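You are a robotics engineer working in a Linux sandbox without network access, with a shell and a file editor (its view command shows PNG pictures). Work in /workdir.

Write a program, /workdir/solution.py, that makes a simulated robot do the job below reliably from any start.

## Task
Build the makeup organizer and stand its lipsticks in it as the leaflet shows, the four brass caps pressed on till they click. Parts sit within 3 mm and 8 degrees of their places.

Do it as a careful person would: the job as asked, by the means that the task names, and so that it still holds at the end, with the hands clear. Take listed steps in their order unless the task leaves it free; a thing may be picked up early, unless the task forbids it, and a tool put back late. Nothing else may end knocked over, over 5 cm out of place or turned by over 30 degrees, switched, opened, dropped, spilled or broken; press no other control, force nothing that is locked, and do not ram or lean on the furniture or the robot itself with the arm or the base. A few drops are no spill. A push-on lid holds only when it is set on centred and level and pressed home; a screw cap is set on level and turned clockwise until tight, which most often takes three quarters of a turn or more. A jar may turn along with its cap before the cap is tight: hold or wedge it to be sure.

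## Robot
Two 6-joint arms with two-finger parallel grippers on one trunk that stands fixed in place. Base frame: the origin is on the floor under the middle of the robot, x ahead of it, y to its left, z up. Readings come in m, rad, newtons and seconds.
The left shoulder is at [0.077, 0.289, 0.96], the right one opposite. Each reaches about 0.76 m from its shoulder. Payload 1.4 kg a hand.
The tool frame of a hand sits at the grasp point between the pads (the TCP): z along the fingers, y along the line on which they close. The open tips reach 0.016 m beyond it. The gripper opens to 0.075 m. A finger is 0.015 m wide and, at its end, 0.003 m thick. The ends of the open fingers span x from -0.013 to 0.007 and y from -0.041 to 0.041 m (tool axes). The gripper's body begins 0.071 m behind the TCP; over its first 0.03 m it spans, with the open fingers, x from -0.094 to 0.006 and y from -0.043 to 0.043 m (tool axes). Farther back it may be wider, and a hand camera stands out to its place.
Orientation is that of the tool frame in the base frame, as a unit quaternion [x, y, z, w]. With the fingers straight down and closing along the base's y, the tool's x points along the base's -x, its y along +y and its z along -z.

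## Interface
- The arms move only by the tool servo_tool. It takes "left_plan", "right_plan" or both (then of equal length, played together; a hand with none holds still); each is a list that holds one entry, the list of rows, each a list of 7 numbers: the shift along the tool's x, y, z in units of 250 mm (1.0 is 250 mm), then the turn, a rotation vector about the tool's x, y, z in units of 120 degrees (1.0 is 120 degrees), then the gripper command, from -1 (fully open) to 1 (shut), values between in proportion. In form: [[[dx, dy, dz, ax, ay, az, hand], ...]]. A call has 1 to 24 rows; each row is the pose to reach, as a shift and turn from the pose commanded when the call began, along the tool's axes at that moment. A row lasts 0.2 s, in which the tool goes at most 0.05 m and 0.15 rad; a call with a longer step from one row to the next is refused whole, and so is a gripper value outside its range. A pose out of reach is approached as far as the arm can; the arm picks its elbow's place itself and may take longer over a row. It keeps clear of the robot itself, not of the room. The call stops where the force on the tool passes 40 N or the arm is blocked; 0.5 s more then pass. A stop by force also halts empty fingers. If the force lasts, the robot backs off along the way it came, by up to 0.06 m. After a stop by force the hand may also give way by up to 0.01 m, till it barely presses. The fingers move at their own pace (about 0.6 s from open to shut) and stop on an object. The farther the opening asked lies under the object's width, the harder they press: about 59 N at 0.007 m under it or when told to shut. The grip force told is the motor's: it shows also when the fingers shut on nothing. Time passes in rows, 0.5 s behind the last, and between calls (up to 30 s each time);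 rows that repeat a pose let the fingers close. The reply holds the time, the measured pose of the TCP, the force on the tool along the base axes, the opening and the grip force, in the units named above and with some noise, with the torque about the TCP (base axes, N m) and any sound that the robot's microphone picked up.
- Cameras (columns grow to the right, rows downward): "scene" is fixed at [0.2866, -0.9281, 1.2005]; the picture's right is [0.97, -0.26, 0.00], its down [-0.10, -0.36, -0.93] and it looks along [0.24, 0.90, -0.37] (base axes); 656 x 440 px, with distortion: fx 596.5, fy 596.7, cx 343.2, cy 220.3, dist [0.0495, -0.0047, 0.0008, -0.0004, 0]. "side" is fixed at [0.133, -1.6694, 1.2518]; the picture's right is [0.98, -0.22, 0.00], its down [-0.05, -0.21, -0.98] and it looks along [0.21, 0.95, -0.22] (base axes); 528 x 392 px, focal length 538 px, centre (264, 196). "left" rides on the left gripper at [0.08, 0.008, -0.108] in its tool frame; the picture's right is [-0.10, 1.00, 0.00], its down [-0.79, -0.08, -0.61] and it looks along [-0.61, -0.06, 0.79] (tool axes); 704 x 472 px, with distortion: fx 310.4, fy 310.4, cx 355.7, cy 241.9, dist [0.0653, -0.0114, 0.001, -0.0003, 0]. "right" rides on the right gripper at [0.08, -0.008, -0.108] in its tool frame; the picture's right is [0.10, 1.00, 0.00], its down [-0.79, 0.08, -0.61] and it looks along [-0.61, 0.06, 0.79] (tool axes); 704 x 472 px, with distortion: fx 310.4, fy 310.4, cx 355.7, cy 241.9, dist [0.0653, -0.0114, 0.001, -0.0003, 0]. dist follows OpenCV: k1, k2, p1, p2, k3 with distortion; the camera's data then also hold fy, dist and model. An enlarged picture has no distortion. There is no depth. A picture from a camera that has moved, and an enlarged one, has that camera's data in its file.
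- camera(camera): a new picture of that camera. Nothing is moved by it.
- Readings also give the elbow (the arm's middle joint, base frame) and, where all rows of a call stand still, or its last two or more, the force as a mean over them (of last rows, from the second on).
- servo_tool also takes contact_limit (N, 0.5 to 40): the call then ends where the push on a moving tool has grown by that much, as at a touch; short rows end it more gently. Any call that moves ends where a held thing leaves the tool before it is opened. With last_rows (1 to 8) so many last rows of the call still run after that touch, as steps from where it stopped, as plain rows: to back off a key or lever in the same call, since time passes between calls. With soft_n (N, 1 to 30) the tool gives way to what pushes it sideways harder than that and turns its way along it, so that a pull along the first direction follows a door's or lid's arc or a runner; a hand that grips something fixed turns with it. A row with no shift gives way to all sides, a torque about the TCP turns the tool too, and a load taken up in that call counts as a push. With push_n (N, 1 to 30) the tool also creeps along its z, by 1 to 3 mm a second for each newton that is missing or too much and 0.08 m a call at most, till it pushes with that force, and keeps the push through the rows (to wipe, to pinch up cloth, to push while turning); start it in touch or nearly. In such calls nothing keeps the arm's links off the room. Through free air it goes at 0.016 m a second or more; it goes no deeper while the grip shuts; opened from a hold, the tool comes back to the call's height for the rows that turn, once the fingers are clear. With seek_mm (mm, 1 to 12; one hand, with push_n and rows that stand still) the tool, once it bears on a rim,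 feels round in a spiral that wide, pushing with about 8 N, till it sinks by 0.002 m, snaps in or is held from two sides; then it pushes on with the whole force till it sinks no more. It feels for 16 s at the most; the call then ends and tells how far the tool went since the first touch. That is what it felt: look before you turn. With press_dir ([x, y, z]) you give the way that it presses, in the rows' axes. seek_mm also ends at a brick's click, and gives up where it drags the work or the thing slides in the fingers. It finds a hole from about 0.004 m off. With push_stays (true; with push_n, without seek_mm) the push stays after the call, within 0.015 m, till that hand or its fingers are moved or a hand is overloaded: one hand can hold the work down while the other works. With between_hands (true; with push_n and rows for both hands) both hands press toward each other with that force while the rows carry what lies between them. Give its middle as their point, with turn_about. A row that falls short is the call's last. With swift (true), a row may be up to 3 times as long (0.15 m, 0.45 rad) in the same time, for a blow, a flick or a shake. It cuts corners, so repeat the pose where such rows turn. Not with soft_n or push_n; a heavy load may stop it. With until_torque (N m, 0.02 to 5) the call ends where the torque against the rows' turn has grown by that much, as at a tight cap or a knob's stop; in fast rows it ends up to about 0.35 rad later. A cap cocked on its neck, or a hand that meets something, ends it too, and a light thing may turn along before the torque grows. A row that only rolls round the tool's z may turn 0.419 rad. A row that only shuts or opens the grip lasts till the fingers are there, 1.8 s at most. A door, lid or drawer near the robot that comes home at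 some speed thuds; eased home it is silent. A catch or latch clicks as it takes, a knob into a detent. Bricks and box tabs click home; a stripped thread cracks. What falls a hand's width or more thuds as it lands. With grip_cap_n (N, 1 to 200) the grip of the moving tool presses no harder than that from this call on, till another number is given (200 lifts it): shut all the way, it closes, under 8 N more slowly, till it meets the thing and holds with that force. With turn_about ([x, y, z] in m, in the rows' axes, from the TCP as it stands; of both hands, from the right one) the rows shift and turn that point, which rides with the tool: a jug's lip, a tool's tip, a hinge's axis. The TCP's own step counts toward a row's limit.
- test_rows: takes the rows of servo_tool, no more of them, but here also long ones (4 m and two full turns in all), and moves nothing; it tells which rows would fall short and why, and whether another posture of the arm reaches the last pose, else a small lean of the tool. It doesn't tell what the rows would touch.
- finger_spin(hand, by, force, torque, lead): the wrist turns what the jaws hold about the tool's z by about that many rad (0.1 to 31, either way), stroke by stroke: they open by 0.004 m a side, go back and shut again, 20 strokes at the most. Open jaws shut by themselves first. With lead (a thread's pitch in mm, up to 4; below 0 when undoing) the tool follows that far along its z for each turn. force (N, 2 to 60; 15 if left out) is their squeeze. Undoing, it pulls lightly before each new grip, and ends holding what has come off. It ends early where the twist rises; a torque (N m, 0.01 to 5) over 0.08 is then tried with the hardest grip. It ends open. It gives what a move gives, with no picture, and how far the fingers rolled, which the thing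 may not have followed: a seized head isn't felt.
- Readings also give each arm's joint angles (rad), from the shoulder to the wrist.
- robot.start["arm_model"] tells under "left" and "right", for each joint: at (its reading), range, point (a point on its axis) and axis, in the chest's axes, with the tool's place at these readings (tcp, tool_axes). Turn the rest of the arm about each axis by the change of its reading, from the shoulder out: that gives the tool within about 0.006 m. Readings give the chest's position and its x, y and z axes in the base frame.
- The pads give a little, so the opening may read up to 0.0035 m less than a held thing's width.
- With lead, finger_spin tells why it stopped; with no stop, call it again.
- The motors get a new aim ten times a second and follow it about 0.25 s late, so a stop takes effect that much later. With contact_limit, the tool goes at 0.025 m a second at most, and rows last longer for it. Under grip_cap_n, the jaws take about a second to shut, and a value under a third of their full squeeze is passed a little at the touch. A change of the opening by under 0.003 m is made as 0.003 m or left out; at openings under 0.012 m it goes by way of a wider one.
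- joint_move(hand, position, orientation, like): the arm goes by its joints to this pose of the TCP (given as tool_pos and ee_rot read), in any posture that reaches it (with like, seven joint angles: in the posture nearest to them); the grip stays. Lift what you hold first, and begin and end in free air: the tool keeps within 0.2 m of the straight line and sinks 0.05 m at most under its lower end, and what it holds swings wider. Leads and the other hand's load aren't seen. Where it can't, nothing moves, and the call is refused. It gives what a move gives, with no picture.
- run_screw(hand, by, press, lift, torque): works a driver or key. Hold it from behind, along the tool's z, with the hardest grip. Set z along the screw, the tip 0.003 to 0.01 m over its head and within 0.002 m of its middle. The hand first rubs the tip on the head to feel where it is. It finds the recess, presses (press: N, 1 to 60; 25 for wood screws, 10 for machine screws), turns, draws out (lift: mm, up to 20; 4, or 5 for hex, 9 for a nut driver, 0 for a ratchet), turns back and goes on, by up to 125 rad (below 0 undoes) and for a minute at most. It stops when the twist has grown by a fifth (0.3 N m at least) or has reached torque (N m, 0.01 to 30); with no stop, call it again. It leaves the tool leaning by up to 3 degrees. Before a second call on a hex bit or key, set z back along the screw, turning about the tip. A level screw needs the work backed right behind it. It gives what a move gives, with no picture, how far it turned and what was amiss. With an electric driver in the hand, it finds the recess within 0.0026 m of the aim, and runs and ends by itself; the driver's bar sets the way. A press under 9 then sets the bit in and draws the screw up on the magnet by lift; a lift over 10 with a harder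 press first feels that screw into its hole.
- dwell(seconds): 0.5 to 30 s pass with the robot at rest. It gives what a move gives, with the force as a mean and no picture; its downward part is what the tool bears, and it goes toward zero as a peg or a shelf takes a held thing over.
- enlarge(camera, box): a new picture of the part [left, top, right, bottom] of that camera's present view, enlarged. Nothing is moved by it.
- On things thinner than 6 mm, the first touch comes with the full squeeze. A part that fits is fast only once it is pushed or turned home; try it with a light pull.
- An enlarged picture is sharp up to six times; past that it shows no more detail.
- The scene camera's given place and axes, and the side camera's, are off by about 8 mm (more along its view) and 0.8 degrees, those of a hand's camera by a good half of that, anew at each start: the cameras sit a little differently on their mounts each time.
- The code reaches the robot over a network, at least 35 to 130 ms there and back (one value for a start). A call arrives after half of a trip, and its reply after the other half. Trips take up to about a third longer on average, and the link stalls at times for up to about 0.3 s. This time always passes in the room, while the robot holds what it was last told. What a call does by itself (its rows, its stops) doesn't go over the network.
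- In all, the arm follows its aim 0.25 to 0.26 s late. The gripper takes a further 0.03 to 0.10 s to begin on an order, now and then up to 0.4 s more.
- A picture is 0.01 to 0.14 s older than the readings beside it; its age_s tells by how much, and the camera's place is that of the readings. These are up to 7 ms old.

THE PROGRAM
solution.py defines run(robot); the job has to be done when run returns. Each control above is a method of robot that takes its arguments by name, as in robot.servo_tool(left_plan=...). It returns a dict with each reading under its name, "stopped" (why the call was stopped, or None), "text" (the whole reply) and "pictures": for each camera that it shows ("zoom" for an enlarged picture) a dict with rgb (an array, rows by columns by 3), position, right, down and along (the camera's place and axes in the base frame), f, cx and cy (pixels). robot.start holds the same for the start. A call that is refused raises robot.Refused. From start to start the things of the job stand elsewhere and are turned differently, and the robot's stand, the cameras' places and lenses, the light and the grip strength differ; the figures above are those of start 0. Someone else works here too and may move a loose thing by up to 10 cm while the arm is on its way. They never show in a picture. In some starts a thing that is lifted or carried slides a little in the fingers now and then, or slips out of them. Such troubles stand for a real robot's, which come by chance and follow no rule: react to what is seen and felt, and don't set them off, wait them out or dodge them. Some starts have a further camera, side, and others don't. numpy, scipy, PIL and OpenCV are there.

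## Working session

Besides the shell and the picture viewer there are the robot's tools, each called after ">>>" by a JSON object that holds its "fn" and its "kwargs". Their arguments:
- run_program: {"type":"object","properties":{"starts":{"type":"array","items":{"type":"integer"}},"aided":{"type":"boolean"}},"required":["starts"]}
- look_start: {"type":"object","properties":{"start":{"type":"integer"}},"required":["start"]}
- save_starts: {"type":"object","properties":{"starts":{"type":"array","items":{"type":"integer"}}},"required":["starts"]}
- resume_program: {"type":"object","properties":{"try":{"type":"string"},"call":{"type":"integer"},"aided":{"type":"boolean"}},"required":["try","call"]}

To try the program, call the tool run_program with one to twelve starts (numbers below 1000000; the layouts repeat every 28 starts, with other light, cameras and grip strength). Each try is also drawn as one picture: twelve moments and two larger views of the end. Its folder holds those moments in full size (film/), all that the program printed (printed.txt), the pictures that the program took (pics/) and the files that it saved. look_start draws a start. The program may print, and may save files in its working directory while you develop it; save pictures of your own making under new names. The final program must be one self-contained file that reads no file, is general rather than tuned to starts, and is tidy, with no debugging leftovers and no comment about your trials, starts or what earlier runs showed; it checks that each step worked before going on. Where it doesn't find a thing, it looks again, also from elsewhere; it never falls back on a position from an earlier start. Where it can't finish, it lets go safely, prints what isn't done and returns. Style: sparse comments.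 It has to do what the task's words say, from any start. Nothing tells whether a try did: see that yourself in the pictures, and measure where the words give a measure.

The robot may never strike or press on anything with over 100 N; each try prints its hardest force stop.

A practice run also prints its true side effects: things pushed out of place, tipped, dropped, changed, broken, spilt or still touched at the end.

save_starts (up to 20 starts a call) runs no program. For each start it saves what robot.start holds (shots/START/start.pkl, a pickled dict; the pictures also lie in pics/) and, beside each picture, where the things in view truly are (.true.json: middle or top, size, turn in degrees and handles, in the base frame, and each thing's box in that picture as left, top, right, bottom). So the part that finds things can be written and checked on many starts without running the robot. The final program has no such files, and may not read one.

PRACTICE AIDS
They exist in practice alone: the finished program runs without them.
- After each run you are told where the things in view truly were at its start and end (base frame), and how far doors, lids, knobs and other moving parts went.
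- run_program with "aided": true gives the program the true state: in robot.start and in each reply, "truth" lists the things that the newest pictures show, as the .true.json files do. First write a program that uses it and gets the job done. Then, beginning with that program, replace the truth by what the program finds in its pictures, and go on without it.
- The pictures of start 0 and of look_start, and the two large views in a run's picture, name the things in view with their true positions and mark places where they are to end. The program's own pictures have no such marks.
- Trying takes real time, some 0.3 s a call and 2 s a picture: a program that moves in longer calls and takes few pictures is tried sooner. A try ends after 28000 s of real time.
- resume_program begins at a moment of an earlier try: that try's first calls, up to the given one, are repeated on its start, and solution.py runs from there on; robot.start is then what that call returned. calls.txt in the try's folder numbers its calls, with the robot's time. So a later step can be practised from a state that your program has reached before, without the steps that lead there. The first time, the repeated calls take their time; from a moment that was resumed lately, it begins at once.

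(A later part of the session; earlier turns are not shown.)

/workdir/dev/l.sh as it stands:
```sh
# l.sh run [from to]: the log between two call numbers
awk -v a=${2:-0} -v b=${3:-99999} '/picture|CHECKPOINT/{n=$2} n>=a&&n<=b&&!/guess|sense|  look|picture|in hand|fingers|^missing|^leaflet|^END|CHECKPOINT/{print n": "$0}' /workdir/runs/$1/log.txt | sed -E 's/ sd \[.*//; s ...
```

>>> {"fn": "run_program", "kwargs": {"starts": [150,151,153,154,155,156,157,158,159,160,161,163], "aided": true}}

```text
start 150: the program ran to its end; ended at 1523 s after 893 calls; force stops 0; side effects: none; picture: runs/033_start150/film.png
truly, at the start (base frame, m): organizer base middle [0.609, -0.045, 0.78], turned -102.0 degrees; bamboo wall panel middle [0.484, -0.245, 0.773], turned -101.0 degrees; bamboo wall panel middle [0.476, -0.289, 0.773], turned -101.0 degrees; bamboo wall panel middle [0.467, -0.333, 0.773], turned -101.0 degrees; organizer deck middle [0.62, 0.255, 0.755], turned -90.0 degrees; small pink drawer middle [0.455, 0.452, 0.763], turned -115.0 degrees; small pink drawer middle [0.456, 0.225, 0.763], turned 101.0 degrees; long divider middle [0.632, -0.327, 0.762], turned 18.0 degrees; short divider middle [0.459, -0.373, 0.762], turned -101.0 degrees; short divider middle [0.451, -0.412, 0.762], turned -101.0 degrees; framed mirror panel middle [0.67, -0.315, 0.8], turned -72.0 degrees; green brush cup middle [0.573, -0.597, 0.777], turned 5.0 degrees; red lipstick tube middle [0.474, -0.113, 0.778], turned -59.0 degrees; purple lipstick tube middle [0.376, -0.281, 0.778], turned 35.0 degrees; orange lipstick tube middle [0.368, -0.023, 0.778], turned -81.0 degrees; brass rod cap middle [0.37, -0.172, 0.747], turned 13.0 degrees
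truly, at the end (base frame, m): organizer base middle [0.498, -0.037, 0.78], turned -95.0 degrees; bamboo wall panel middle [0.508, 0.063, 0.776], turned -95.0 degrees; bamboo wall panel middle [0.499, -0.037, 0.776], turned -95.0 degrees; bamboo wall panel middle [0.489, -0.137, 0.776], turned -95.0 degrees; organizer deck middle [0.499, -0.037, 0.819], turned -95.0 degrees; small pink drawer middle [0.489, -0.085, 0.777], turned -95.0 degrees; small pink drawer middle [0.497, 0.015, 0.777], turned -96.0 degrees; long divider middle [0.489, 0.005, 0.829], turned 175.0 degrees; short divider middle [0.491, 0.02, 0.829], turned -95.0 degrees; short divider middle [0.488, -0.009, 0.829], turned -95.0 degrees; framed mirror panel middle [0.545, -0.041, 0.867], turned -95.0 degrees; green brush cup middle [0.482, -0.094, 0.849], turned 15.0 degrees; red lipstick tube middle [0.477, 0.036, 0.85], turned 173.0 degrees; purple lipstick tube middle [0.474, 0.006, 0.85], turned -65.0 degrees; orange lipstick tube middle [0.473, -0.021, 0.85], turned 140.0 degrees; brass rod cap middle [0.46, 0.089, 0.819], turned -5.0 degrees
Trouble: the cap is not where it was
Trouble: the drawer is not shut
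Trouble: the drawer is not shut
The organizer is built.

start 151: the program ran to its end; ended at 1383 s after 855 calls; force stops 0; side effects: none; picture: runs/033_start151/film.png
truly, at the start (base frame, m): organizer base middle [0.514, 0.247, 0.78], turned -83.0 degrees; bamboo wall panel middle [0.412, 0.032, 0.773], turned -124.0 degrees; bamboo wall panel middle [0.387, -0.005, 0.773], turned -124.0 degrees; bamboo wall panel middle [0.362, -0.043, 0.773], turned -124.0 degrees; organizer deck middle [0.518, 0.558, 0.755], turned -89.0 degrees; small pink drawer middle [0.329, 0.718, 0.763], turned 154.0 degrees; small pink drawer middle [0.347, 0.462, 0.763], turned -76.0 degrees; long divider middle [0.505, -0.026, 0.762], turned -1.0 degrees; short divider middle [0.34, -0.076, 0.762], turned -124.0 degrees; short divider middle [0.317, -0.109, 0.762], turned -124.0 degrees; framed mirror panel middle [0.545, -0.027, 0.8], turned -91.0 degrees; green brush cup middle [0.517, -0.187, 0.777], turned 166.0 degrees; red lipstick tube middle [0.309, 0.243, 0.778], turned 20.0 degrees; purple lipstick tube middle [0.361, 0.246, 0.778], turned 14.0 degrees; orange lipstick tube middle [0.274, 0.329, 0.778], turned 102.0 degrees; brass rod cap middle [0.649, 0.021, 0.747], turned -50.0 degrees
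truly, at the end (base frame, m): organizer base middle [0.486, 0.228, 0.78], turned -72.0 degrees; bamboo wall panel middle [0.518, 0.133, 0.776], turned -72.0 degrees; bamboo wall panel middle [0.487, 0.228, 0.776], turned -72.0 degrees; bamboo wall panel middle [0.456, 0.324, 0.776], turned -72.0 degrees; organizer deck middle [0.487, 0.229, 0.819], turned -72.0 degrees; small pink drawer middle [0.466, 0.273, 0.777], turned -72.0 degrees; small pink drawer middle [0.497, 0.178, 0.777], turned -72.0 degrees; long divider middle [0.46, 0.264, 0.829], turned 18.0 degrees; short divider middle [0.456, 0.278, 0.829], turned -72.0 degrees; short divider middle [0.465, 0.251, 0.829], turned -72.0 degrees; framed mirror panel middle [0.531, 0.244, 0.867], turned -72.0 degrees; green brush cup middle [0.494, 0.17, 0.849], turned 145.0 degrees; red lipstick tube middle [0.438, 0.287, 0.85], turned 68.0 degrees; purple lipstick tube middle [0.449, 0.259, 0.85], turned 11.0 degrees; orange lipstick tube middle [0.455, 0.234, 0.85], turned -59.0 degrees; brass rod cap middle [0.496, 0.36, 0.819], turned -16.0 degrees
Trouble: the drawer is not shut
Trouble: the drawer is not shut
The organizer is built.

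start 153: the program ran to its end; ended at 722 s after 381 calls; force stops 0; side effects: none; picture: runs/033_start153/film.png
truly, at the start (base frame, m): organizer base middle [0.562, 0.01, 0.78], turned 80.0 degrees; bamboo wall panel middle [0.424, -0.268, 0.773], turned -79.0 degrees; bamboo wall panel middle [0.433, -0.312, 0.773], turned -79.0 degrees; bamboo wall panel middle [0.442, -0.356, 0.773], turned -79.0 degrees; organizer deck middle [0.57, 0.357, 0.755], turned -100.0 degrees; small pink drawer middle [0.302, 0.359, 0.763], turned -175.0 degrees; small pink drawer middle [0.288, 0.086, 0.763], turned -100.0 degrees; long divider middle [0.619, -0.288, 0.762], turned -3.0 degrees; short divider middle [0.45, -0.396, 0.762], turned -79.0 degrees; short divider middle [0.458, -0.435, 0.762], turned -79.0 degrees; framed mirror panel middle [0.659, -0.29, 0.8], turned -93.0 degrees; green brush cup middle [0.323, -0.381, 0.777], turned 69.0 degrees; red lipstick tube middle [0.531, -0.213, 0.778], turned 144.0 degrees; purple lipstick tube middle [0.442, 0.124, 0.778], turned 154.0 degrees; orange lipstick tube middle [0.34, -0.046, 0.778], turned -179.0 degrees; brass rod cap middle [0.246, -0.017, 0.747], turned -1.0 degrees
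truly, at the end (base frame, m): organizer base middle [0.396, -0.049, 0.78], turned 156.0 degrees; bamboo wall panel middle [0.305, -0.008, 0.776], turned -24.0 degrees; bamboo wall panel middle [0.396, -0.049, 0.776], turned -25.0 degrees; bamboo wall panel middle [0.487, -0.091, 0.776], turned -24.0 degrees; organizer deck middle [0.396, -0.05, 0.819], turned 156.0 degrees; small pink drawer middle [0.302, 0.359, 0.763], turned -175.0 degrees; small pink drawer middle [0.385, 0.542, 0.763], turned 91.0 degrees; long divider middle [0.619, -0.288, 0.762], turned -3.0 degrees; short divider middle [0.45, -0.396, 0.762], turned -79.0 degrees; short divider middle [0.458, -0.435, 0.762], turned -79.0 degrees; framed mirror panel middle [0.659, -0.29, 0.8], turned -93.0 degrees; green brush cup middle [0.323, -0.381, 0.777], turned 69.0 degrees; red lipstick tube middle [0.531, -0.213, 0.778], turned 144.0 degrees; purple lipstick tube middle [0.411, 0.257, 0.778], turned -102.0 degrees; orange lipstick tube middle [0.362, -0.543, 0.778], turned 57.0 degrees; brass rod cap middle [0.246, -0.017, 0.747], turned -1.0 degrees
Trouble: the orange lipstick is not where it was
Trouble: the purple lipstick has moved
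Trouble: the wall has moved
Trouble: no room for the cap
Trouble: no room for the cap
Trouble: no room for the cap
Trouble: no room for the cap
Trouble: no room for the cap
Trouble: no room for the cap
Trouble: no room for the cap
Trouble: no room for the cap
Not done: cap, cap, drawer, drawer, long divider, short divider, short divider, cup, mirror, red lipstick, purple lipstick, orange lipstick

start 154: the program ran to its end; ended at 1410 s after 863 calls; force stops 0; side effects: none; picture: runs/033_start154/film.png
truly, at the start (base frame, m): organizer base middle [0.502, -0.073, 0.78], turned -7.0 degrees; bamboo wall panel middle [0.446, -0.25, 0.773], turned -97.0 degrees; bamboo wall panel middle [0.441, -0.295, 0.773], turned -97.0 degrees; bamboo wall panel middle [0.436, -0.339, 0.773], turned -97.0 degrees; organizer deck middle [0.668, 0.411, 0.755], turned -38.0 degrees; small pink drawer middle [0.425, 0.413, 0.763], turned 13.0 degrees; small pink drawer middle [0.416, 0.23, 0.763], turned -73.0 degrees; long divider middle [0.565, -0.231, 0.762], turned -11.0 degrees; short divider middle [0.431, -0.379, 0.762], turned -97.0 degrees; short divider middle [0.426, -0.419, 0.762], turned -97.0 degrees; framed mirror panel middle [0.604, -0.239, 0.8], turned -101.0 degrees; green brush cup middle [0.688, -0.343, 0.777], turned -115.0 degrees; red lipstick tube middle [0.62, 0.105, 0.778], turned -145.0 degrees; purple lipstick tube middle [0.315, 0.156, 0.778], turned -11.0 degrees; orange lipstick tube middle [0.391, 0.059, 0.778], turned -93.0 degrees; brass rod cap middle [0.535, -0.36, 0.747], turned -176.0 degrees
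truly, at the end (base frame, m): organizer base middle [0.464, 0.014, 0.78], turned -85.0 degrees; bamboo wall panel middle [0.455, 0.114, 0.776], turned -85.0 degrees; bamboo wall panel middle [0.464, 0.014, 0.776], turned -85.0 degrees; bamboo wall panel middle [0.473, -0.086, 0.776], turned -85.0 degrees; organizer deck middle [0.464, 0.014, 0.819], turned -85.0 degrees; small pink drawer middle [0.454, 0.064, 0.777], turned -85.0 degrees; small pink drawer middle [0.463, -0.035, 0.777], turned -85.0 degrees; long divider middle [0.446, 0.055, 0.829], turned 6.0 degrees; short divider middle [0.444, 0.07, 0.829], turned -84.0 degrees; short divider middle [0.447, 0.04, 0.829], turned -84.0 degrees; framed mirror panel middle [0.509, 0.019, 0.867], turned -85.0 degrees; green brush cup middle [0.457, -0.044, 0.849], turned -35.0 degrees; red lipstick tube middle [0.429, 0.083, 0.85], turned 160.0 degrees; purple lipstick tube middle [0.432, 0.053, 0.85], turned 53.0 degrees; orange lipstick tube middle [0.435, 0.025, 0.85], turned -88.0 degrees; brass rod cap middle [0.524, -0.103, 0.819], turned -126.0 degrees
Trouble: the drawer is not shut
The organizer is built.

start 155: the program ran to its end; ended at 1310 s after 776 calls; force stops 0; side effects: none; picture: runs/033_start155/film.png
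truly, at the start (base frame, m): organizer base middle [0.605, -0.048, 0.78], turned -84.0 degrees; bamboo wall panel middle [0.478, -0.27, 0.773], turned -101.0 degrees; bamboo wall panel middle [0.469, -0.314, 0.773], turned -101.0 degrees; bamboo wall panel middle [0.461, -0.358, 0.773], turned -101.0 degrees; organizer deck middle [0.624, 0.295, 0.755], turned -95.0 degrees; small pink drawer middle [0.417, 0.398, 0.763], turned -130.0 degrees; small pink drawer middle [0.423, 0.158, 0.763], turned -85.0 degrees; long divider middle [0.615, -0.329, 0.762], turned 11.0 degrees; short divider middle [0.453, -0.398, 0.762], turned -101.0 degrees; short divider middle [0.445, -0.437, 0.762], turned -101.0 degrees; framed mirror panel middle [0.654, -0.322, 0.8], turned -79.0 degrees; green brush cup middle [0.751, -0.362, 0.777], turned -44.0 degrees; red lipstick tube middle [0.445, 0.021, 0.778], turned -44.0 degrees; purple lipstick tube middle [0.586, -0.444, 0.778], turned -41.0 degrees; orange lipstick tube middle [0.466, -0.047, 0.778], turned -102.0 degrees; brass rod cap middle [0.713, -0.205, 0.747], turned -20.0 degrees
truly, at the end (base frame, m): organizer base middle [0.498, -0.067, 0.78], turned -95.0 degrees; bamboo wall panel middle [0.507, 0.033, 0.776], turned -95.0 degrees; bamboo wall panel middle [0.499, -0.067, 0.776], turned -95.0 degrees; bamboo wall panel middle [0.49, -0.167, 0.776], turned -95.0 degrees; organizer deck middle [0.499, -0.068, 0.819], turned -95.0 degrees; small pink drawer middle [0.489, -0.115, 0.777], turned -95.0 degrees; small pink drawer middle [0.498, -0.017, 0.777], turned -95.0 degrees; long divider middle [0.489, -0.025, 0.829], turned -5.0 degrees; short divider middle [0.49, -0.011, 0.829], turned -95.0 degrees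; short divider middle [0.488, -0.039, 0.829], turned -95.0 degrees; framed mirror panel middle [0.545, -0.072, 0.867], turned -95.0 degrees; green brush cup middle [0.482, -0.124, 0.849], turned -34.0 degrees; red lipstick tube middle [0.476, 0.006, 0.85], turned -136.0 degrees; purple lipstick tube middle [0.475, -0.024, 0.85], turned 14.0 degrees; orange lipstick tube middle [0.471, -0.052, 0.85], turned -92.0 degrees; brass rod cap middle [0.559, 0.05, 0.819], turned 7.0 degrees
Trouble: the drawer is not where it was
Trouble: the drawer is not shut
The organizer is built.

start 156: the program ran to its end; ended at 1428 s after 905 calls; force stops 0; side effects: none; picture: runs/033_start156/film.png
truly, at the start (base frame, m): organizer base middle [0.584, 0.004, 0.78], turned -87.0 degrees; bamboo wall panel middle [0.529, -0.218, 0.773], turned -87.0 degrees; bamboo wall panel middle [0.531, -0.263, 0.773], turned -87.0 degrees; bamboo wall panel middle [0.534, -0.308, 0.773], turned -87.0 degrees; organizer deck middle [0.744, 0.395, 0.755], turned -98.0 degrees; small pink drawer middle [0.462, 0.406, 0.763], turned -62.0 degrees; small pink drawer middle [0.443, 0.231, 0.763], turned 174.0 degrees; long divider middle [0.665, -0.296, 0.762], turned -39.0 degrees; short divider middle [0.536, -0.348, 0.762], turned -87.0 degrees; short divider middle [0.538, -0.388, 0.762], turned -87.0 degrees; framed mirror panel middle [0.696, -0.322, 0.8], turned -129.0 degrees; green brush cup middle [0.392, -0.293, 0.777], turned -63.0 degrees; red lipstick tube middle [0.479, 0.019, 0.778], turned -108.0 degrees; purple lipstick tube middle [0.706, -0.018, 0.778], turned -53.0 degrees; orange lipstick tube middle [0.352, 0.274, 0.778], turned 113.0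 degrees; brass rod cap middle [0.429, -0.066, 0.747], turned 33.0 degrees
truly, at the end (base frame, m): organizer base middle [0.481, -0.009, 0.78], turned -85.0 degrees; bamboo wall panel middle [0.472, 0.091, 0.776], turned -85.0 degrees; bamboo wall panel middle [0.491, -0.109, 0.776], turned -85.0 degrees; bamboo wall panel middle [0.481, -0.009, 0.776], turned -84.0 degrees; organizer deck middle [0.481, -0.009, 0.819], turned -85.0 degrees; small pink drawer middle [0.471, 0.041, 0.777], turned -84.0 degrees; small pink drawer middle [0.481, -0.06, 0.777], turned -84.0 degrees; long divider middle [0.463, 0.032, 0.829], turned 5.0 degrees; short divider middle [0.461, 0.046, 0.829], turned -84.0 degrees; short divider middle [0.464, 0.017, 0.829], turned -85.0 degrees; framed mirror panel middle [0.527, -0.003, 0.867], turned -85.0 degrees; green brush cup middle [0.475, -0.067, 0.849], turned -110.0 degrees; red lipstick tube middle [0.445, 0.059, 0.85], turned -154.0 degrees; purple lipstick tube middle [0.447, 0.031, 0.85], turned -88.0 degrees; orange lipstick tube middle [0.451, 0.002, 0.85], turned -17.0 degrees; brass rod cap middle [0.443, -0.135, 0.819], turned 127.0 degrees
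Trouble: the drawer is not shut
The organizer is built.

start 157: the program ran to its end; ended at 1447 s after 834 calls; force stops 0; side effects: none; picture: runs/033_start157/film.png
truly, at the start (base frame, m): organizer base middle [0.559, -0.065, 0.78], turned -86.0 degrees; bamboo wall panel middle [0.459, -0.274, 0.773], turned -82.0 degrees; bamboo wall panel middle [0.465, -0.318, 0.773], turned -82.0 degrees; bamboo wall panel middle [0.471, -0.363, 0.773], turned -82.0 degrees; organizer deck middle [0.667, 0.388, 0.755], turned -85.0 degrees; small pink drawer middle [0.457, 0.279, 0.763], turned -91.0 degrees; small pink drawer middle [0.397, 0.06, 0.763], turned 4.0 degrees; long divider middle [0.628, -0.303, 0.762], turned 12.0 degrees; short divider middle [0.476, -0.403, 0.762], turned -82.0 degrees; short divider middle [0.481, -0.442, 0.762], turned -82.0 degrees; framed mirror panel middle [0.667, -0.294, 0.8], turned -78.0 degrees; green brush cup middle [0.71, -0.435, 0.777], turned -24.0 degrees; red lipstick tube middle [0.486, 0.176, 0.778], turned 4.0 degrees; purple lipstick tube middle [0.372, -0.371, 0.778], turned 137.0 degrees; orange lipstick tube middle [0.431, -0.042, 0.778], turned 145.0 degrees; brass rod cap middle [0.657, -0.16, 0.747], turned 156.0 degrees
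truly, at the end (base frame, m): organizer base middle [0.471, -0.047, 0.78], turned -94.0 degrees; bamboo wall panel middle [0.464, -0.147, 0.776], turned -94.0 degrees; bamboo wall panel middle [0.471, -0.047, 0.776], turned -94.0 degrees; bamboo wall panel middle [0.478, 0.053, 0.776], turned -94.0 degrees; organizer deck middle [0.472, -0.047, 0.819], turned -94.0 degrees; small pink drawer middle [0.47, 0.003, 0.777], turned -94.0 degrees; small pink drawer middle [0.463, -0.097, 0.777], turned -94.0 degrees; long divider middle [0.461, -0.005, 0.829], turned 176.0 degrees; short divider middle [0.462, 0.01, 0.829], turned -94.0 degrees; short divider middle [0.46, -0.019, 0.829], turned -94.0 degrees; framed mirror panel middle [0.517, -0.05, 0.867], turned -94.0 degrees; green brush cup middle [0.456, -0.104, 0.849], turned -47.0 degrees; red lipstick tube middle [0.448, 0.027, 0.85], turned -106.0 degrees; purple lipstick tube middle [0.445, -0.005, 0.85], turned 103.0 degrees; orange lipstick tube middle [0.444, -0.032, 0.85], turned 31.0 degrees; brass rod cap middle [0.53, 0.071, 0.819], turned 164.0 degrees
Trouble: the drawer is not shut
Trouble: the drawer is not shut
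The organizer is built.

start 158: the program ran to its end; ended at 1346 s after 865 calls; force stops 0; side effects: none; picture: runs/033_start158/film.png
truly, at the start (base frame, m): organizer base middle [0.458, 0.0, 0.78], turned -95.0 degrees; bamboo wall panel middle [0.5, -0.199, 0.773], turned -105.0 degrees; bamboo wall panel middle [0.488, -0.242, 0.773], turned -105.0 degrees; bamboo wall panel middle [0.476, -0.285, 0.773], turned -105.0 degrees; organizer deck middle [0.628, 0.307, 0.755], turned 174.0 degrees; small pink drawer middle [0.411, 0.455, 0.763], turned 85.0 degrees; small pink drawer middle [0.376, 0.246, 0.763], turned -76.0 degrees; long divider middle [0.581, -0.331, 0.762], turned 7.0 degrees; short divider middle [0.465, -0.324, 0.762], turned -105.0 degrees; short divider middle [0.454, -0.362, 0.762], turned -105.0 degrees; framed mirror panel middle [0.621, -0.327, 0.8], turned -83.0 degrees; green brush cup middle [0.625, -0.466, 0.777], turned -146.0 degrees; red lipstick tube middle [0.52, 0.195, 0.778], turned -105.0 degrees; purple lipstick tube middle [0.565, -0.095, 0.778], turned 9.0 degrees; orange lipstick tube middle [0.312, -0.002, 0.778], turned -59.0 degrees; brass rod cap middle [0.412, -0.438, 0.747], turned 155.0 degrees
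truly, at the end (base frame, m): organizer base middle [0.458, 0.0, 0.78], turned -95.0 degrees; bamboo wall panel middle [0.467, 0.099, 0.776], turned -95.0 degrees; bamboo wall panel middle [0.458, 0.0, 0.776], turned -95.0 degrees; bamboo wall panel middle [0.449, -0.1, 0.776], turned -95.0 degrees; organizer deck middle [0.458, 0.0, 0.819], turned -95.0 degrees; small pink drawer middle [0.458, 0.049, 0.777], turned -95.0 degrees; small pink drawer middle [0.449, -0.05, 0.777], turned -95.0 degrees; long divider middle [0.449, 0.043, 0.829], turned 175.0 degrees; short divider middle [0.447, 0.029, 0.829], turned -95.0 degrees; short divider middle [0.45, 0.057, 0.829], turned -94.0 degrees; framed mirror panel middle [0.504, -0.004, 0.867], turned -95.0 degrees; green brush cup middle [0.441, -0.056, 0.849], turned -154.0 degrees; red lipstick tube middle [0.437, 0.073, 0.85], turned -173.0 degrees; purple lipstick tube middle [0.433, 0.043, 0.85], turned 8.0 degrees; orange lipstick tube middle [0.432, 0.016, 0.85], turned -52.0 degrees; brass rod cap middle [0.497, -0.127, 0.819], turned -78.0 degrees
Trouble: the drawer is not shut
Trouble: the long divider did not go in
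The organizer is built.

start 159: the program ran to its end; ended at 762 s after 434 calls; force stops 0; side effects: none; picture: runs/033_start159/film.png
truly, at the start (base frame, m): organizer base middle [0.579, -0.072, 0.78], turned -7.0 degrees; bamboo wall panel middle [0.538, -0.194, 0.773], turned -85.0 degrees; bamboo wall panel middle [0.542, -0.239, 0.773], turned -85.0 degrees; bamboo wall panel middle [0.547, -0.283, 0.773], turned -85.0 degrees; organizer deck middle [0.64, 0.199, 0.755], turned 87.0 degrees; small pink drawer middle [0.446, 0.444, 0.763], turned -160.0 degrees; small pink drawer middle [0.46, 0.269, 0.763], turned -73.0 degrees; long divider middle [0.657, -0.271, 0.762], turned 22.0 degrees; short divider middle [0.551, -0.323, 0.762], turned -85.0 degrees; short divider middle [0.554, -0.363, 0.762], turned -85.0 degrees; framed mirror panel middle [0.694, -0.256, 0.8], turned -68.0 degrees; green brush cup middle [0.382, -0.304, 0.777], turned -19.0 degrees; red lipstick tube middle [0.44, 0.058, 0.778], turned -103.0 degrees; purple lipstick tube middle [0.439, -0.423, 0.778], turned -82.0 degrees; orange lipstick tube middle [0.405, 0.001, 0.778], turned 173.0 degrees; brass rod cap middle [0.465, -0.372, 0.747], turned -176.0 degrees
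truly, at the end (base frame, m): organizer base middle [0.49, 0.036, 0.78], turned -85.0 degrees; bamboo wall panel middle [0.481, 0.136, 0.776], turned -85.0 degrees; bamboo wall panel middle [0.491, 0.036, 0.776], turned -85.0 degrees; bamboo wall panel middle [0.499, -0.064, 0.776], turned -85.0 degrees; organizer deck middle [0.49, 0.036, 0.819], turned -85.0 degrees; small pink drawer middle [0.446, 0.444, 0.763], turned -160.0 degrees; small pink drawer middle [0.354, -0.003, 0.763], turned 74.0 degrees; long divider middle [0.657, -0.271, 0.762], turned 22.0 degrees; short divider middle [0.55, -0.322, 0.762], turned -85.0 degrees; short divider middle [0.554, -0.362, 0.762], turned -85.0 degrees; framed mirror panel middle [0.694, -0.256, 0.8], turned -68.0 degrees; green brush cup middle [0.382, -0.304, 0.777], turned -19.0 degrees; red lipstick tube middle [0.413, 0.579, 0.778], turned -27.0 degrees; purple lipstick tube middle [0.439, -0.423, 0.778], turned -82.0 degrees; orange lipstick tube middle [0.459, -0.508, 0.778], turned 98.0 degrees; brass rod cap middle [0.452, -0.09, 0.819], turned -95.0 degrees
Trouble: the drawer is not where it was
Trouble: the left arm was stopped: out of reach
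Trouble: out of the left arm's reach
Trouble: out of the left arm's reach
Trouble: out of the left arm's reach
Trouble: out of the left arm's reach
Trouble: the drawer has moved
Not done: drawer, drawer, long divider, short divider, short divider, cup, mirror, red lipstick, purple lipstick, orange lipstick

start 160: the program ran to its end; ended at 1686 s after 957 calls; force stops 0; side effects: none; picture: runs/033_start160/film.png
truly, at the start (base frame, m): organizer base middle [0.628, -0.042, 0.78], turned -99.0 degrees; bamboo wall panel middle [0.54, -0.301, 0.773], turned -95.0 degrees; bamboo wall panel middle [0.536, -0.345, 0.773], turned -95.0 degrees; bamboo wall panel middle [0.531, -0.39, 0.773], turned -95.0 degrees; organizer deck middle [0.645, 0.324, 0.755], turned 112.0 degrees; small pink drawer middle [0.417, 0.351, 0.763], turned 104.0 degrees; small pink drawer middle [0.418, 0.155, 0.763], turned -84.0 degrees; long divider middle [0.748, -0.267, 0.762], turned -2.0 degrees; short divider middle [0.528, -0.43, 0.762], turned -95.0 degrees; short divider middle [0.524, -0.47, 0.762], turned -95.0 degrees; framed mirror panel middle [0.788, -0.268, 0.8], turned -92.0 degrees; green brush cup middle [0.419, -0.286, 0.777], turned -98.0 degrees; red lipstick tube middle [0.516, 0.111, 0.778], turned -89.0 degrees; purple lipstick tube middle [0.474, -0.042, 0.778], turned -20.0 degrees; orange lipstick tube middle [0.447, -0.103, 0.778], turned 69.0 degrees; brass rod cap middle [0.513, -0.202, 0.747], turned -175.0 degrees
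truly, at the end (base frame, m): organizer base middle [0.486, -0.029, 0.78], turned -96.0 degrees; bamboo wall panel middle [0.486, -0.029, 0.776], turned -96.0 degrees; bamboo wall panel middle [0.475, -0.129, 0.776], turned -96.0 degrees; bamboo wall panel middle [0.496, 0.071, 0.776], turned -96.0 degrees; organizer deck middle [0.486, -0.029, 0.819], turned -96.0 degrees; small pink drawer middle [0.486, 0.021, 0.777], turned -96.0 degrees; small pink drawer middle [0.475, -0.077, 0.777], turned -96.0 degrees; long divider middle [0.477, 0.014, 0.829], turned -6.0 degrees; short divider middle [0.479, 0.028, 0.829], turned -95.0 degrees; short divider middle [0.475, -0.001, 0.829], turned -96.0 degrees; framed mirror panel middle [0.532, -0.034, 0.867], turned -96.0 degrees; green brush cup middle [0.469, -0.085, 0.849], turned 2.0 degrees; red lipstick tube middle [0.464, 0.043, 0.85], turned -157.0 degrees; purple lipstick tube middle [0.461, 0.016, 0.85], turned -5.0 degrees; orange lipstick tube middle [0.46, -0.014, 0.85], turned 140.0 degrees; brass rod cap middle [0.449, 0.098, 0.819], turned 166.0 degrees
Trouble: the drawer is not shut
Trouble: the long divider has moved
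The organizer is built.
Not done: the mirror's rack is not back in its place.

start 161: the program ran to its end; ended at 1651 s after 992 calls; force stops 0; side effects: none; picture: runs/033_start161/film.png
truly, at the start (base frame, m): organizer base middle [0.557, -0.108, 0.78], turned 95.0 degrees; bamboo wall panel middle [0.472, -0.296, 0.773], turned -97.0 degrees; bamboo wall panel middle [0.466, -0.341, 0.773], turned -97.0 degrees; bamboo wall panel middle [0.461, -0.385, 0.773], turned -97.0 degrees; organizer deck middle [0.573, 0.218, 0.755], turned -90.0 degrees; small pink drawer middle [0.402, 0.272, 0.763], turned -89.0 degrees; small pink drawer middle [0.381, 0.133, 0.763], turned -103.0 degrees; long divider middle [0.681, -0.318, 0.762], turned 12.0 degrees; short divider middle [0.456, -0.425, 0.762], turned -97.0 degrees; short divider middle [0.451, -0.465, 0.762], turned -97.0 degrees; framed mirror panel middle [0.72, -0.31, 0.8], turned -78.0 degrees; green brush cup middle [0.671, -0.536, 0.777], turned 133.0 degrees; red lipstick tube middle [0.407, -0.092, 0.778], turned -163.0 degrees; purple lipstick tube middle [0.333, -0.449, 0.778], turned 160.0 degrees; orange lipstick tube middle [0.423, -0.224, 0.778], turned -175.0 degrees; brass rod cap middle [0.314, -0.549, 0.747], turned 8.0 degrees
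truly, at the end (base frame, m): organizer base middle [0.423, -0.037, 0.78], turned 6.0 degrees; bamboo wall panel middle [0.522, -0.025, 0.776], turned 6.0 degrees; bamboo wall panel middle [0.323, -0.048, 0.776], turned 6.0 degrees; bamboo wall panel middle [0.423, -0.036, 0.776], turned 6.0 degrees; organizer deck middle [0.423, -0.038, 0.819], turned 6.0 degrees; small pink drawer middle [0.474, -0.036, 0.777], turned 7.0 degrees; small pink drawer middle [0.375, -0.047, 0.777], turned 6.0 degrees; long divider middle [0.383, -0.056, 0.829], turned 96.0 degrees; short divider middle [0.398, -0.055, 0.829], turned 6.0 degrees; short divider middle [0.369, -0.057, 0.829], turned 6.0 degrees; framed mirror panel middle [0.71, -0.281, 0.8], turned -30.0 degrees; green brush cup middle [0.664, -0.615, 0.765], turned 174.0 degrees; red lipstick tube middle [0.409, -0.56, 0.778], turned -163.0 degrees; purple lipstick tube middle [0.333, -0.449, 0.778], turned 160.0 degrees; orange lipstick tube middle [0.333, -0.331, 0.778], turned -175.0 degrees; brass rod cap middle [0.296, -0.001, 0.819], turned -165.0 degrees
Trouble: the right arm was stopped: stopped in row 5 (right hand): the held thing left the tool; the commanded pose is now the measured one
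Trouble: a part is not to be found
Trouble: a part is not to be found
Trouble: a part is not to be found
Trouble: a part is not to be found
Trouble: a part is not to be found
Trouble: a part is not to be found
Not done: cup, mirror, red lipstick, purple lipstick, orange lipstick
Not done: the mirror's rack is not back in its place.

start 163: the program ran to its end; ended at 1522 s after 891 calls; force stops 0; side effects: none; picture: runs/033_start163/film.png
truly, at the start (base frame, m): organizer base middle [0.598, 0.099, 0.78], turned 2.0 degrees; bamboo wall panel middle [0.491, -0.127, 0.773], turned -69.0 degrees; bamboo wall panel middle [0.508, -0.169, 0.773], turned -69.0 degrees; bamboo wall panel middle [0.524, -0.211, 0.773], turned -69.0 degrees; organizer deck middle [0.614, 0.339, 0.755], turned -90.0 degrees; small pink drawer middle [0.459, 0.455, 0.763], turned -159.0 degrees; small pink drawer middle [0.464, 0.263, 0.763], turned -176.0 degrees; long divider middle [0.663, -0.174, 0.762], turned 22.0 degrees; short divider middle [0.539, -0.248, 0.762], turned -69.0 degrees; short divider middle [0.554, -0.285, 0.762], turned -69.0 degrees; framed mirror panel middle [0.7, -0.159, 0.8], turned -68.0 degrees; green brush cup middle [0.459, -0.418, 0.777], turned 171.0 degrees; red lipstick tube middle [0.776, 0.324, 0.778], turned -143.0 degrees; purple lipstick tube middle [0.372, 0.084, 0.778], turned -164.0 degrees; orange lipstick tube middle [0.395, -0.084, 0.778], turned 163.0 degrees; brass rod cap middle [0.378, 0.024, 0.747], turned 171.0 degrees
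truly, at the end (base frame, m): organizer base middle [0.504, 0.118, 0.78], turned -64.0 degrees; bamboo wall panel middle [0.548, 0.028, 0.776], turned -64.0 degrees; bamboo wall panel middle [0.504, 0.118, 0.776], turned -64.0 degrees; bamboo wall panel middle [0.459, 0.207, 0.776], turned -64.0 degrees; organizer deck middle [0.504, 0.119, 0.819], turned -64.0 degrees; small pink drawer middle [0.477, 0.16, 0.777], turned -64.0 degrees; small pink drawer middle [0.521, 0.071, 0.777], turned -64.0 degrees; long divider middle [0.473, 0.15, 0.829], turned -154.0 degrees; short divider middle [0.467, 0.164, 0.829], turned -64.0 degrees; short divider middle [0.479, 0.138, 0.829], turned -64.0 degrees; framed mirror panel middle [0.546, 0.138, 0.867], turned -64.0 degrees; green brush cup middle [0.519, 0.062, 0.849], turned 170.0 degrees; red lipstick tube middle [0.447, 0.17, 0.85], turned 157.0 degrees; purple lipstick tube middle [0.461, 0.145, 0.85], turned 152.0 degrees; orange lipstick tube middle [0.474, 0.118, 0.85], turned 118.0 degrees; brass rod cap middle [0.405, 0.205, 0.819], turned -131.0 degrees
Trouble: the drawer is not shut
Trouble: the mirror rack has moved
The organizer is built.
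```

```bash
cd /workdir; cat /tmp/o1 /tmp/o2 | cut -c1-220; python dev/final.py 033 | cut -c1-330; python dev/drawers.py 033 | cut -c1-200
```

```text
0 ok parks 5 drags 1 base 0.46 -0.04 -90 rack 0.66/1 worst 4.3 long divi 79s  
1 ok parks 2 drags 1 base 0.46 0.06 -90 rack 0.43/1 worst 4.4 long divi 55s  
2 ok parks 7 drags 2 base 0.52 0.08 169 rack 0.53/0 worst 6.2 wall righ 61s  
3 ok parks 4 drags 1 base 0.48 0.06 170 rack 0.65/1 worst 5.0 wall righ 314s  
4 ok parks 1 drags 1 base 0.48 -0.00 -89 rack 0.52/2 worst 5.1 long divi 234s  
5 ok parks 8 drags 1 base 0.46 0.08 -79 rack 0.36/2 worst 6.1 long divi 172s  unknown 1
6 ok parks 5 drags 1 base 0.48 -0.04 -90 rack 0.51/2 worst 5.6 long divi 110s  
7 ok parks 4 drags 3 base 0.46 0.10 169 rack 0.52/2 worst 5.7 cap left  112s  
8 ok parks 3 drags 2 base 0.44 -0.08 -179 rack 0.44/2 worst 2.4 red lipst 81s  
9 ok parks 3 drags 2 base 0.48 -0.04 150 rack 0.78/5 worst 4.3 red lipst 124s  
10 ok parks 4 drags 1 base 0.46 -0.02 -89 rack 0.27/2 worst 4.5 cap right 107s  
11 ok parks 3 drags 1 base 0.50 0.24 -70 rack 0.00/0 worst 5.0 cap right 105s  unknown 2
12 ok parks 8 drags 2 base 0.46 0.10 -89 rack 0.53/0 worst 4.8 long divi 257s  
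13 ok parks 4 drags 1 base 0.44 0.02 160 rack 0.52/1 worst 3.7 long divi 148s  
14 ok parks 2 drags 1 base 0.46 -0.00 -79 rack 0.53/0 worst 3.7 long divi 75s  
15 ok parks 5 drags 1 base 0.46 -0.04 -100 rack 0.27/2 worst 3.6 long divi 73s  
16 ok parks 4 drags 1 base 0.46 -0.02 -89 rack 0.53/0 worst 3.7 long divi 59s  unknown 1
17 ok parks 4 drags 1 base 0.48 -0.06 -100 rack 0.65/1 worst 4.0 long divi 351s  
18 ok parks 1 drags 2 base 0.46 0.02 179 rack 0.40/1 worst 3.6 wall righ 241s {'no way to move the short divider ': 1} 
19 ok parks 4 drags 1 base 0.46 0.04 -80 rack 0.36/3 worst 5.9 long divi 118s  
20 ok parks 7 drags 1 base 0.46 -0.04 -99 rack 0.66/2 worst 7.0 long divi 132s  
21 ok parks 4 drags 1 base 0.46 -0.04 0 rack 0.27/2 worst 4.5 long divi 85s  
22 ok parks 4 drags 1 base 0.46 0.04 -89 rack 0.36/3 worst 5.3 wall left 106s  
23 ok parks 4 drags 1 base 0.46 0.06 -80 rack 0.85/0 worst 6.5 long divi 77s  
24 ok parks 3 drags 1 base 0.46 -0.02 -100 rack 0.66/1 worst 4.6 long divi 164s  
25 ok parks 6 drags 1 base 0.44 0.06 -79 rack 0.66/1 worst 5.6 long divi 252s  
26 ok parks 3 drags 1 base 0.46 0.04 -79 rack 0.80/0 worst 5.1 wall righ 128s  
27 ok parks 4 drags 1 base 0.44 -0.08 -99 rack 0.27/0 worst 2.3 long divi 162s  
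033_start150 drawer -1.4 0.6 777 y0 t0 | drawer -1.7 -0.1 777 y-1 t0 | long 0.9 1.4 829 y0 t0 | orange -0.7 2.1 850 t0 | purple 1.3 0.7 850 t0 | short 0.6 1.6 829 y0 t0 | short 0.2 2.1 829 y0 t0 | wall -0.5 1.2 776 y0 t0
033_start151 cup -0.4 1.7 849 t0 | deck -0.6 1.3 819 y0 t0 | drawer 1.0 0.4 777 y0 t0 | drawer 1.0 0.3 777 y0 t0 | mirror -1.3 1.7 867 y0 t0 | orange -2.2 0.8 850 t0 | purple 1.1 2.8 850 t0 | short -0.8 1.1 829 y0 t0 | wall -0.6 1.1 776 y0 t0
033_start153 wall -0.2 1.4 776 y0 t0
033_start154 drawer -1.3 0.1 777 y0 t0 | drawer -0.7 -0.2 777 y0 t0 | mirror -1.1 -0.7 867 y0 t0 | short -1.1 -1.0 829 y1 t0
033_start155 deck 0.9 1.1 819 y0 t0 | drawer -1.4 0.6 777 y0 t0 | drawer 0.2 1.0 777 y0 t0 | long 0.9 1.4 829 y0 t0 | mirror 0.9 1.3 867 y0 t0 | purple 1.2 1.7 850 t0 | short 0.6 1.6 829 y0 t0 | short 1.3 1.1 829 y0 t0
033_start156 cup -0.7 1.0 849 t0 | drawer 0.8 1.0 777 y1 t0 | drawer -0.7 -0.2 777 y1 t0 | mirror -2.0 0.3 867 y0 t0 | purple -0.8 -2.0 850 t0 | red 0.0 -1.5 850 t0 | wall 0.5 1.2 776 y0 t0
033_start157 drawer 0.4 0.9 777 y0 t0 | drawer 0.2 0.9 777 y0 t0 | long 0.8 1.1 829 y0 t0 | purple 1.9 -0.5 850 t0 | red -1.3 0.3 850 t0
033_start158 drawer 0.6 0.8 777 y0 t0 | drawer 1.2 1.1 777 y0 t0 | long -0.1 1.3 829 y0 t0 | orange -0.6 1.1 850 t0 | purple 1.3 -0.3 850 t0
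033_start159 drawer 8.3 -35.8 925 y4 t5
033_start160 cap 11.9 -7.3 933 t7 | drawer -1.1 -0.5 777 y0 t0 | drawer 0.3 0.2 777 y0 t0 | orange 0.9 1.0 850 t0 | red 1.6 -1.0 850 t0
033_start161 drawer 0.8 1.1 777 y1 t0 | drawer 1.2 0.5 777 y0 t0 | short 0.9 -1.3 829 y0 t0 | wall -0.3 1.6 776 y0 t0
033_start163 cup -1.1 0.9 849 t0 | drawer -0.3 0.1 777 y0 t0 | drawer 0.4 -0.5 777 y0 t0 | orange -0.1 1.4 850 t0 | purple -1.1 1.6 850 t0 | short -1.3 0.3 829 y0 t0 | short -1.2 0.9 829 y0 t0 | wall 0.3 -1.4 776 y0 t0
150 
    
    l42 t0,6 v-8.2 T-7.6; l42 t-2,-3 v-0.6 T0.5; 
    
    l42 t1,8 v-10.2 T0.5/-9.9; l42 t-1,-1 v-0.4 T0.5/-0.8; l47 t-1,-4 v-0.9 T-0.6/0.2; l47 t-0,-4 v-0.3 T-0.6/0.1;
151 
    l35 t-4,0 v-1.9 T-2.0; r47 t-0,-3 v-0.2 T0.2; 
    r47 t-0,-3 v-0.6 T-0.1; 
    l35 t-6,0 v-1.9 T-2.1/-0.1; l42 t-1,-1 v0.0 T-0.2/-0.1; r47 t-1,-2 v-0.2 T-0.3/-0.2;
153 
   
154 
    l15 t5,2 v-0.7 T0.3; 
    r42 t0,4 v-1.8 T-0.7/-8.6; l42 t-2,-2 v-0.9 T-0.7/-0.4; l35 t-4,-1 v-1.1 T-0.7/-0.4; l47 t-1,-3 v-0.4 T-0.2/0.2; l47 t-2,-4 v0.1 T-0.2/0.1;
155 
    l42 t0,6 v-7.0 T-6.6; l42 t-1,-3 v-0.6 T0.5; 
    
    l42 t0,4 v-0.4 T0.5/0.1;
156 
    l35 t-5,0 v-8.4 T-8.8; l42 t-1,-2 v-0.3 T-0.6; 
    
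    l42 t-1,2 v-0.1 T-0.6/0.5;
157 
    
    l42 t1,6 v-7.4 T-7.6; l42 t-1,-3 v-0.5 T-0.6; 
    l35 t-3,4 v-10.4 T-0.6/-9.7; l42 t-1,-3 v-0.3 T-0.6/0.4; l47 t0,-4 v-0.1 T0.4/0.4; l47 t-0,-4 v-0.2 T0.4/0.4;
158 
    l42 t-0,5 v-6.8 T-6.6; l42 t-2,-3 v-0.5 T0.6; 
    r15 t3,4 v-0.3 T0.6/0.2; l47 t-1,-4 v0.2 T1.1/0.8;
159 
160 
    
    l35 t-4,3 v-6.4 T-6.6; r42 t-1,-2 v-0.4 T-0.4; 
    
    r42 t-0,1 v0.0 T-0.4/-0.1; r42 t-1,-0 v-0.0 T0.7/-0.0; r47 t-1,-4 v0.2 T0.2/-0.5;
161 
    r42 t-1,-2 v0.3 T0.9; 
    
    r42 t-1,-2 v0.4 T0.9/1.5;
163 
    
    r42 t-2,-2 v-0.0 T1.1; 
    r35 t-4,4 v-9.5 T-9.3/-0.0; r42 t-1,-2 v-0.8 T-1.1/-0.0; l42 t-1,-3 v-0.5 T-0.7/-0.6; r42 t-2,-1 v-1.0 T-0.9/-0.6; r47 t-2,-3 v0.9 T-1.1/-0.1; r47 t-2,-3 v0.8 T-0.7/-0.1;
```

```bash
cd /workdir; for s in 153 159 161; do echo == $s; sh dev/l.sh 033_start$s | grep -E "^[0-9]+: (plan|site|TROUBLE|placed|now at|rack for|dragged|EVENT|push|nudge)" | cut -c1-160 | uniq | tail -42; done
```

```text
== 153
78: site: stay 189.2 best 31.5 ideal 30.8 left base [ 0.4 -0.0] 160 ['purple lipstick', 'cap']
78: plan cap right row 5 tilt 20 skew 0 0 cost 0.5 0.4 4.4 park [ 0.3 -0.6] 0 []
100: placed cap [ 0.3 0.6 0.0 -0.0 0.0 0. ]
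100: site: stay 190.2 best 30.3 ideal 29.6 left base [ 0.4 -0.0] 160 ['purple lipstick']
100: plan purple lipstick left row 4 tilt 10 skew 0 0 cost 0.2 0.2 6.8 park [0.4 0.2] 0 []
127: placed purple lipstick [ 0.7 0.9 -0.0 0.2 -0.0 0. ]
127: site: stay 191.7 best 28.9 ideal 28.4 left base [ 0.4 -0.0] 160 []
131: dragged base [ 4.1 14.9 -7.4 0.5 -1.2 -5.1]
143: now at [ 0.4 -0.0 0.7] 155.0
143: site: stay 26.3 best 26.3 ideal 26.3
143: plan wall right row 4 tilt 10 skew 0 0 cost 1.9 0.2 2.1 seat []
147: TROUBLE the wall has moved 
147: site: stay 26.3 best 26.3 ideal 26.3
147: plan wall right row 5 tilt 20 skew 0 0 cost 0.2 0.2 0.5 seat []
181: placed wall [-0.2 -0.3 0.2 0.4 -0.0 0.3]
181: site: stay 24.6 best 24.6 ideal 24.6
181: plan wall right row 4 tilt 10 skew 0 0 cost 0.2 0.2 0.4 seat []
221: placed wall [-0.1 -0.6 -0.3 -0.1 -0.1 0.3]
221: plan wall right row 4 tilt 10 skew 0 0 cost 0.2 0.2 0.4 seat []
299: placed wall [ 1.4 -0.1 0.1 -0.0 -2.0 0.0]
299: plan deck left row 4 tilt 28 skew 0 0 cost 0.3 0.4 0.7 seat []
326: placed deck [-0.5 0.6 -0.1 0.0 -0.0 -0.0]
326: plan cap right row 5 tilt 20 skew 0 0 cost 0.4 0.5 0.9 seat []
344: placed cap [-0.0 -0.0 0.0 0.0 -0. 0. ]
353: plan cap right row 3 tilt 0 skew 0 0 cost 0.6 0.5 1.2 seat []
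369: placed cap [-0. -0. 0.0 -0. -0.0 -0. ]
379: site: stay 120.3 best 27.1 ideal 26.8 right deck [ 0.4 -0. ] 170 ['cap', 'cap']
379: TROUBLE no room for the cap 
379: site: stay 120.4 best 27.8 ideal 27.6 right deck [0.4 0.0] 150 ['cap', 'cap']
379: TROUBLE no room for the cap 
379: site: stay 120.3 best 27.8 ideal 27.6 right deck [ 0.4 -0. ] 170 ['cap', 'cap']
379: TROUBLE no room for the cap 
379: site: stay 120.5 best 27.9 ideal 27.7 right deck [0.4 0.0] 150 ['cap', 'cap']
379: TROUBLE no room for the cap 
379: site: stay 120.3 best 27.4 ideal 27.2 right deck [ 0.4 -0. ] 170 ['cap', 'cap']
379: TROUBLE no room for the cap 
379: site: stay 120.4 best 27.6 ideal 27.3 right deck [ 0.4 -0. ] 170 ['cap', 'cap']
379: TROUBLE no room for the cap 
379: site: stay 120.4 best 27.8 ideal 27.6 right deck [0.4 0.0] 150 ['cap', 'cap']
379: TROUBLE no room for the cap 
379: site: stay 120.8 best 27.2 ideal 27.0 right deck [ 0.4 -0. ] 170 ['cap', 'cap']
379: TROUBLE no room for the cap 
== 159
23: site: stay 279.6 best 37.5 ideal 36.8 left base [0.4 0.0] -80 ['red lipstick', 'orange lipstick']
23: plan red lipstick left row 5 tilt 20 skew 0 0 cost 0.2 0.2 7.2 park [0.4 0.5] 0 []
44: placed red lipstick [ 0.0 -0.0 -0.1 0.1 0.2 -0. ]
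44: site: stay 279.7 best 36.3 ideal 35.6 left base [0.4 0.0] -80 ['orange lipstick']
44: plan orange lipstick right row 5 tilt 20 skew 0 0 cost 0.2 0.2 7.1 park [ 0.4 -0.5] 0 []
69: placed orange lipstick [ 0.7 -0.5 0.0 0.1 0.0 -0. ]
69: site: stay 279.3 best 35.0 ideal 34.3 left base [0.4 0.0] -90 []
74: dragged base [-3.0 1.9 0.2 -1.3 1.1 3.2]
89: now at [0.4 0.0 0.7] -86.1
89: site: stay 30.5 best 30.5 ideal 30.5
89: plan wall right row 9 tilt 47 skew 0 0 cost 0.6 0.9 1.5 seat []
129: placed wall [-0.2 0.1 -0.2 0.0 -0.0 -0.1]
129: site: stay 30.4 best 30.4 ideal 30.4
129: plan wall right row 6 tilt 28 skew 0 0 cost 0.2 0.4 0.7 seat []
161: placed wall [ 0.1 0.2 0.0 0.0 0.0 -0.1]
161: plan wall right row 6 tilt 28 skew 0 0 cost 0.2 0.2 0.5 seat []
191: placed wall [-0.4 0.1 0.0 0.0 0.2 -0.0]
191: plan deck left row 17 tilt 35 skew 0 0 cost 0.8 0.6 7.0 park [0.5 0.4] 90 []
213: placed deck [ 0.5 0.2 0.0 0.0 -0. 0.1]
213: plan deck left row 120 tilt 42 skew 0 0 cost 1.3 1.2 2.5 seat []
245: placed deck [-0.3 0.0 0.2 0. 0.0 0.1]
245: plan cap right row 4 tilt 10 skew 0 0 cost 0.4 0.5 0.9 seat []
262: placed cap [-0. -0.0 0.0 0. 0. -0. ]
272: plan cap left row 6 tilt 28 skew 0 0 cost 0.6 0.6 1.2 seat []
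295: placed cap [ 0.0 -0.0 0.0 0.0 -0.0 0. ]
303: plan cap right row 7 tilt 35 skew 0 0 cost 0.8 0.6 1.4 seat []
321: placed cap [-0.0 0.0 0.0 -0.0 -0.0 -0. ]
332: plan cap right row 9 tilt 47 skew 0 0 cost 1.3 1.5 2.8 seat []
350: EVENT 360 602.8 stopped in row 5 (right hand): the arm was blocked; the commanded pose is now the measured one | snap
350: placed cap [-0.0 0. 0. 0. 0.0 -0. ]
363: plan drawer left row 22 tilt 10 skew 0 0 cost 0.3 0.4 0.7 seat []
369: TROUBLE the drawer is not where it was 
371: plan drawer left row 99 tilt 10 skew 0 0 cost 0.3 0.4 0.7 seat []
407: TROUBLE the left arm was stopped: out of reach 
412: TROUBLE out of the left arm's reach 
414: TROUBLE out of the left arm's reach 
416: TROUBLE out of the left arm's reach 
418: TROUBLE out of the left arm's reach 
427: plan drawer left row 100 tilt 20 skew 0 0 cost 0.4 0.4 0.8 seat []
432: TROUBLE the drawer has moved 
== 161
144: site: stay 28.1 best 28.1 ideal 28.1
144: plan wall right row 5 tilt 20 skew 0 0 cost 0.2 0.2 0.4 seat []
172: placed wall [ 0.3 0.1 0.2 -0.0 0.1 0.3]
172: plan wall right row 4 tilt 10 skew 0 0 cost 0.2 0.2 0.4 seat []
212: placed wall [ 0.3 0.4 -0.1 -0.1 -0.0 0.1]
212: plan deck left row 54 tilt 28 skew 0 0 cost 0.8 0.9 1.7 seat []
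243: placed deck [ 0.6 -0.6 -0.4 -0.0 -0.1 -0.0]
243: plan cap right row 4 tilt 10 skew 0 0 cost 0.4 0.4 0.9 seat []
261: placed cap [ 0. -0.0 0.0 -0. 0. 0. ]
270: plan cap left row 5 tilt 20 skew 0 0 cost 0.5 0.5 1.0 seat []
287: placed cap [-0.0 -0.0 0.0 -0.0 0. 0. ]
299: plan cap right row 7 tilt 35 skew 0 0 cost 0.6 0.7 1.3 seat []
316: placed cap [ 0.0 -0.0 0.0 0. 0.0 -0. ]
324: plan cap right row 8 tilt 42 skew 0 0 cost 0.7 0.8 1.6 seat []
344: placed cap [-0.0 -0.0 0.0 0.0 0.0 -0. ]
356: plan drawer right row 4 tilt 20 skew 0 0 cost 0.6 0.4 1.0 seat []
429: placed drawer [ 1.9 -0.8 56.1 0.8 -0.5 0.5]
429: push right tilt 42 cost 0.7 []
433: pushed [-0.9 -4.5 0.9 0.4 0.0 0.1 ]
433: pushed [ 0.8 -1.4 -1.9 -0.6 0.3 -0.6]
441: plan drawer left row 22 tilt 10 skew 0 0 cost 0.4 0.3 4.0 park [0.3 0.2 ] 0 []
466: placed drawer [ 2.4 -2.8 0.5 -1.1 -0.1 0.8]
466: plan drawer right row 78 tilt 28 skew 0 0 cost 0.5 0.4 1.0 seat []
503: placed drawer [-1. -2.0 56.7 -1.0 1.2 -0.1]
503: push right tilt 42 cost 0.7 []
507: pushed [-3.3 -3.1 -1.1 0.4 0.8 0.0]
507: pushed [-3.5 -1.3 -1.5 0.3 1.2 -0.7]
514: plan long divider right row 8 tilt 42 skew 48 13 cost 4.0 0.5 4.6 seat []
564: placed long divider [-0.0 0.3 0.0 0.2 0.0 0.2]
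564: plan short divider right row 23 tilt 20 skew 0 0 cost 0.2 0.4 0.6 seat []
592: placed short divider [-0.0 0.2 0.2 -0.1 1.1 0.3]
592: plan short divider right row 23 tilt 20 skew 0 0 cost 0.2 0.5 0.7 seat []
623: placed short divider [-0.2 0.0 0.1 -0.0 1. 0.2]
623: plan cup right row 11 tilt 54 skew 0 0 cost 1.0 0.7 1.7 seat []
635: EVENT 636 996.4 stopped in row 5 (right hand): the held thing left the tool; the commanded pose is now the measured one | None
635: TROUBLE the right arm was stopped: stopped in row 5 (right hand): the held thing left the tool; the commanded pose is now the measured one 
741: TROUBLE a part is not to be found 
791: TROUBLE a part is not to be found 
841: TROUBLE a part is not to be found 
891: TROUBLE a part is not to be found 
941: TROUBLE a part is not to be found 
991: TROUBLE a part is not to be found 
```

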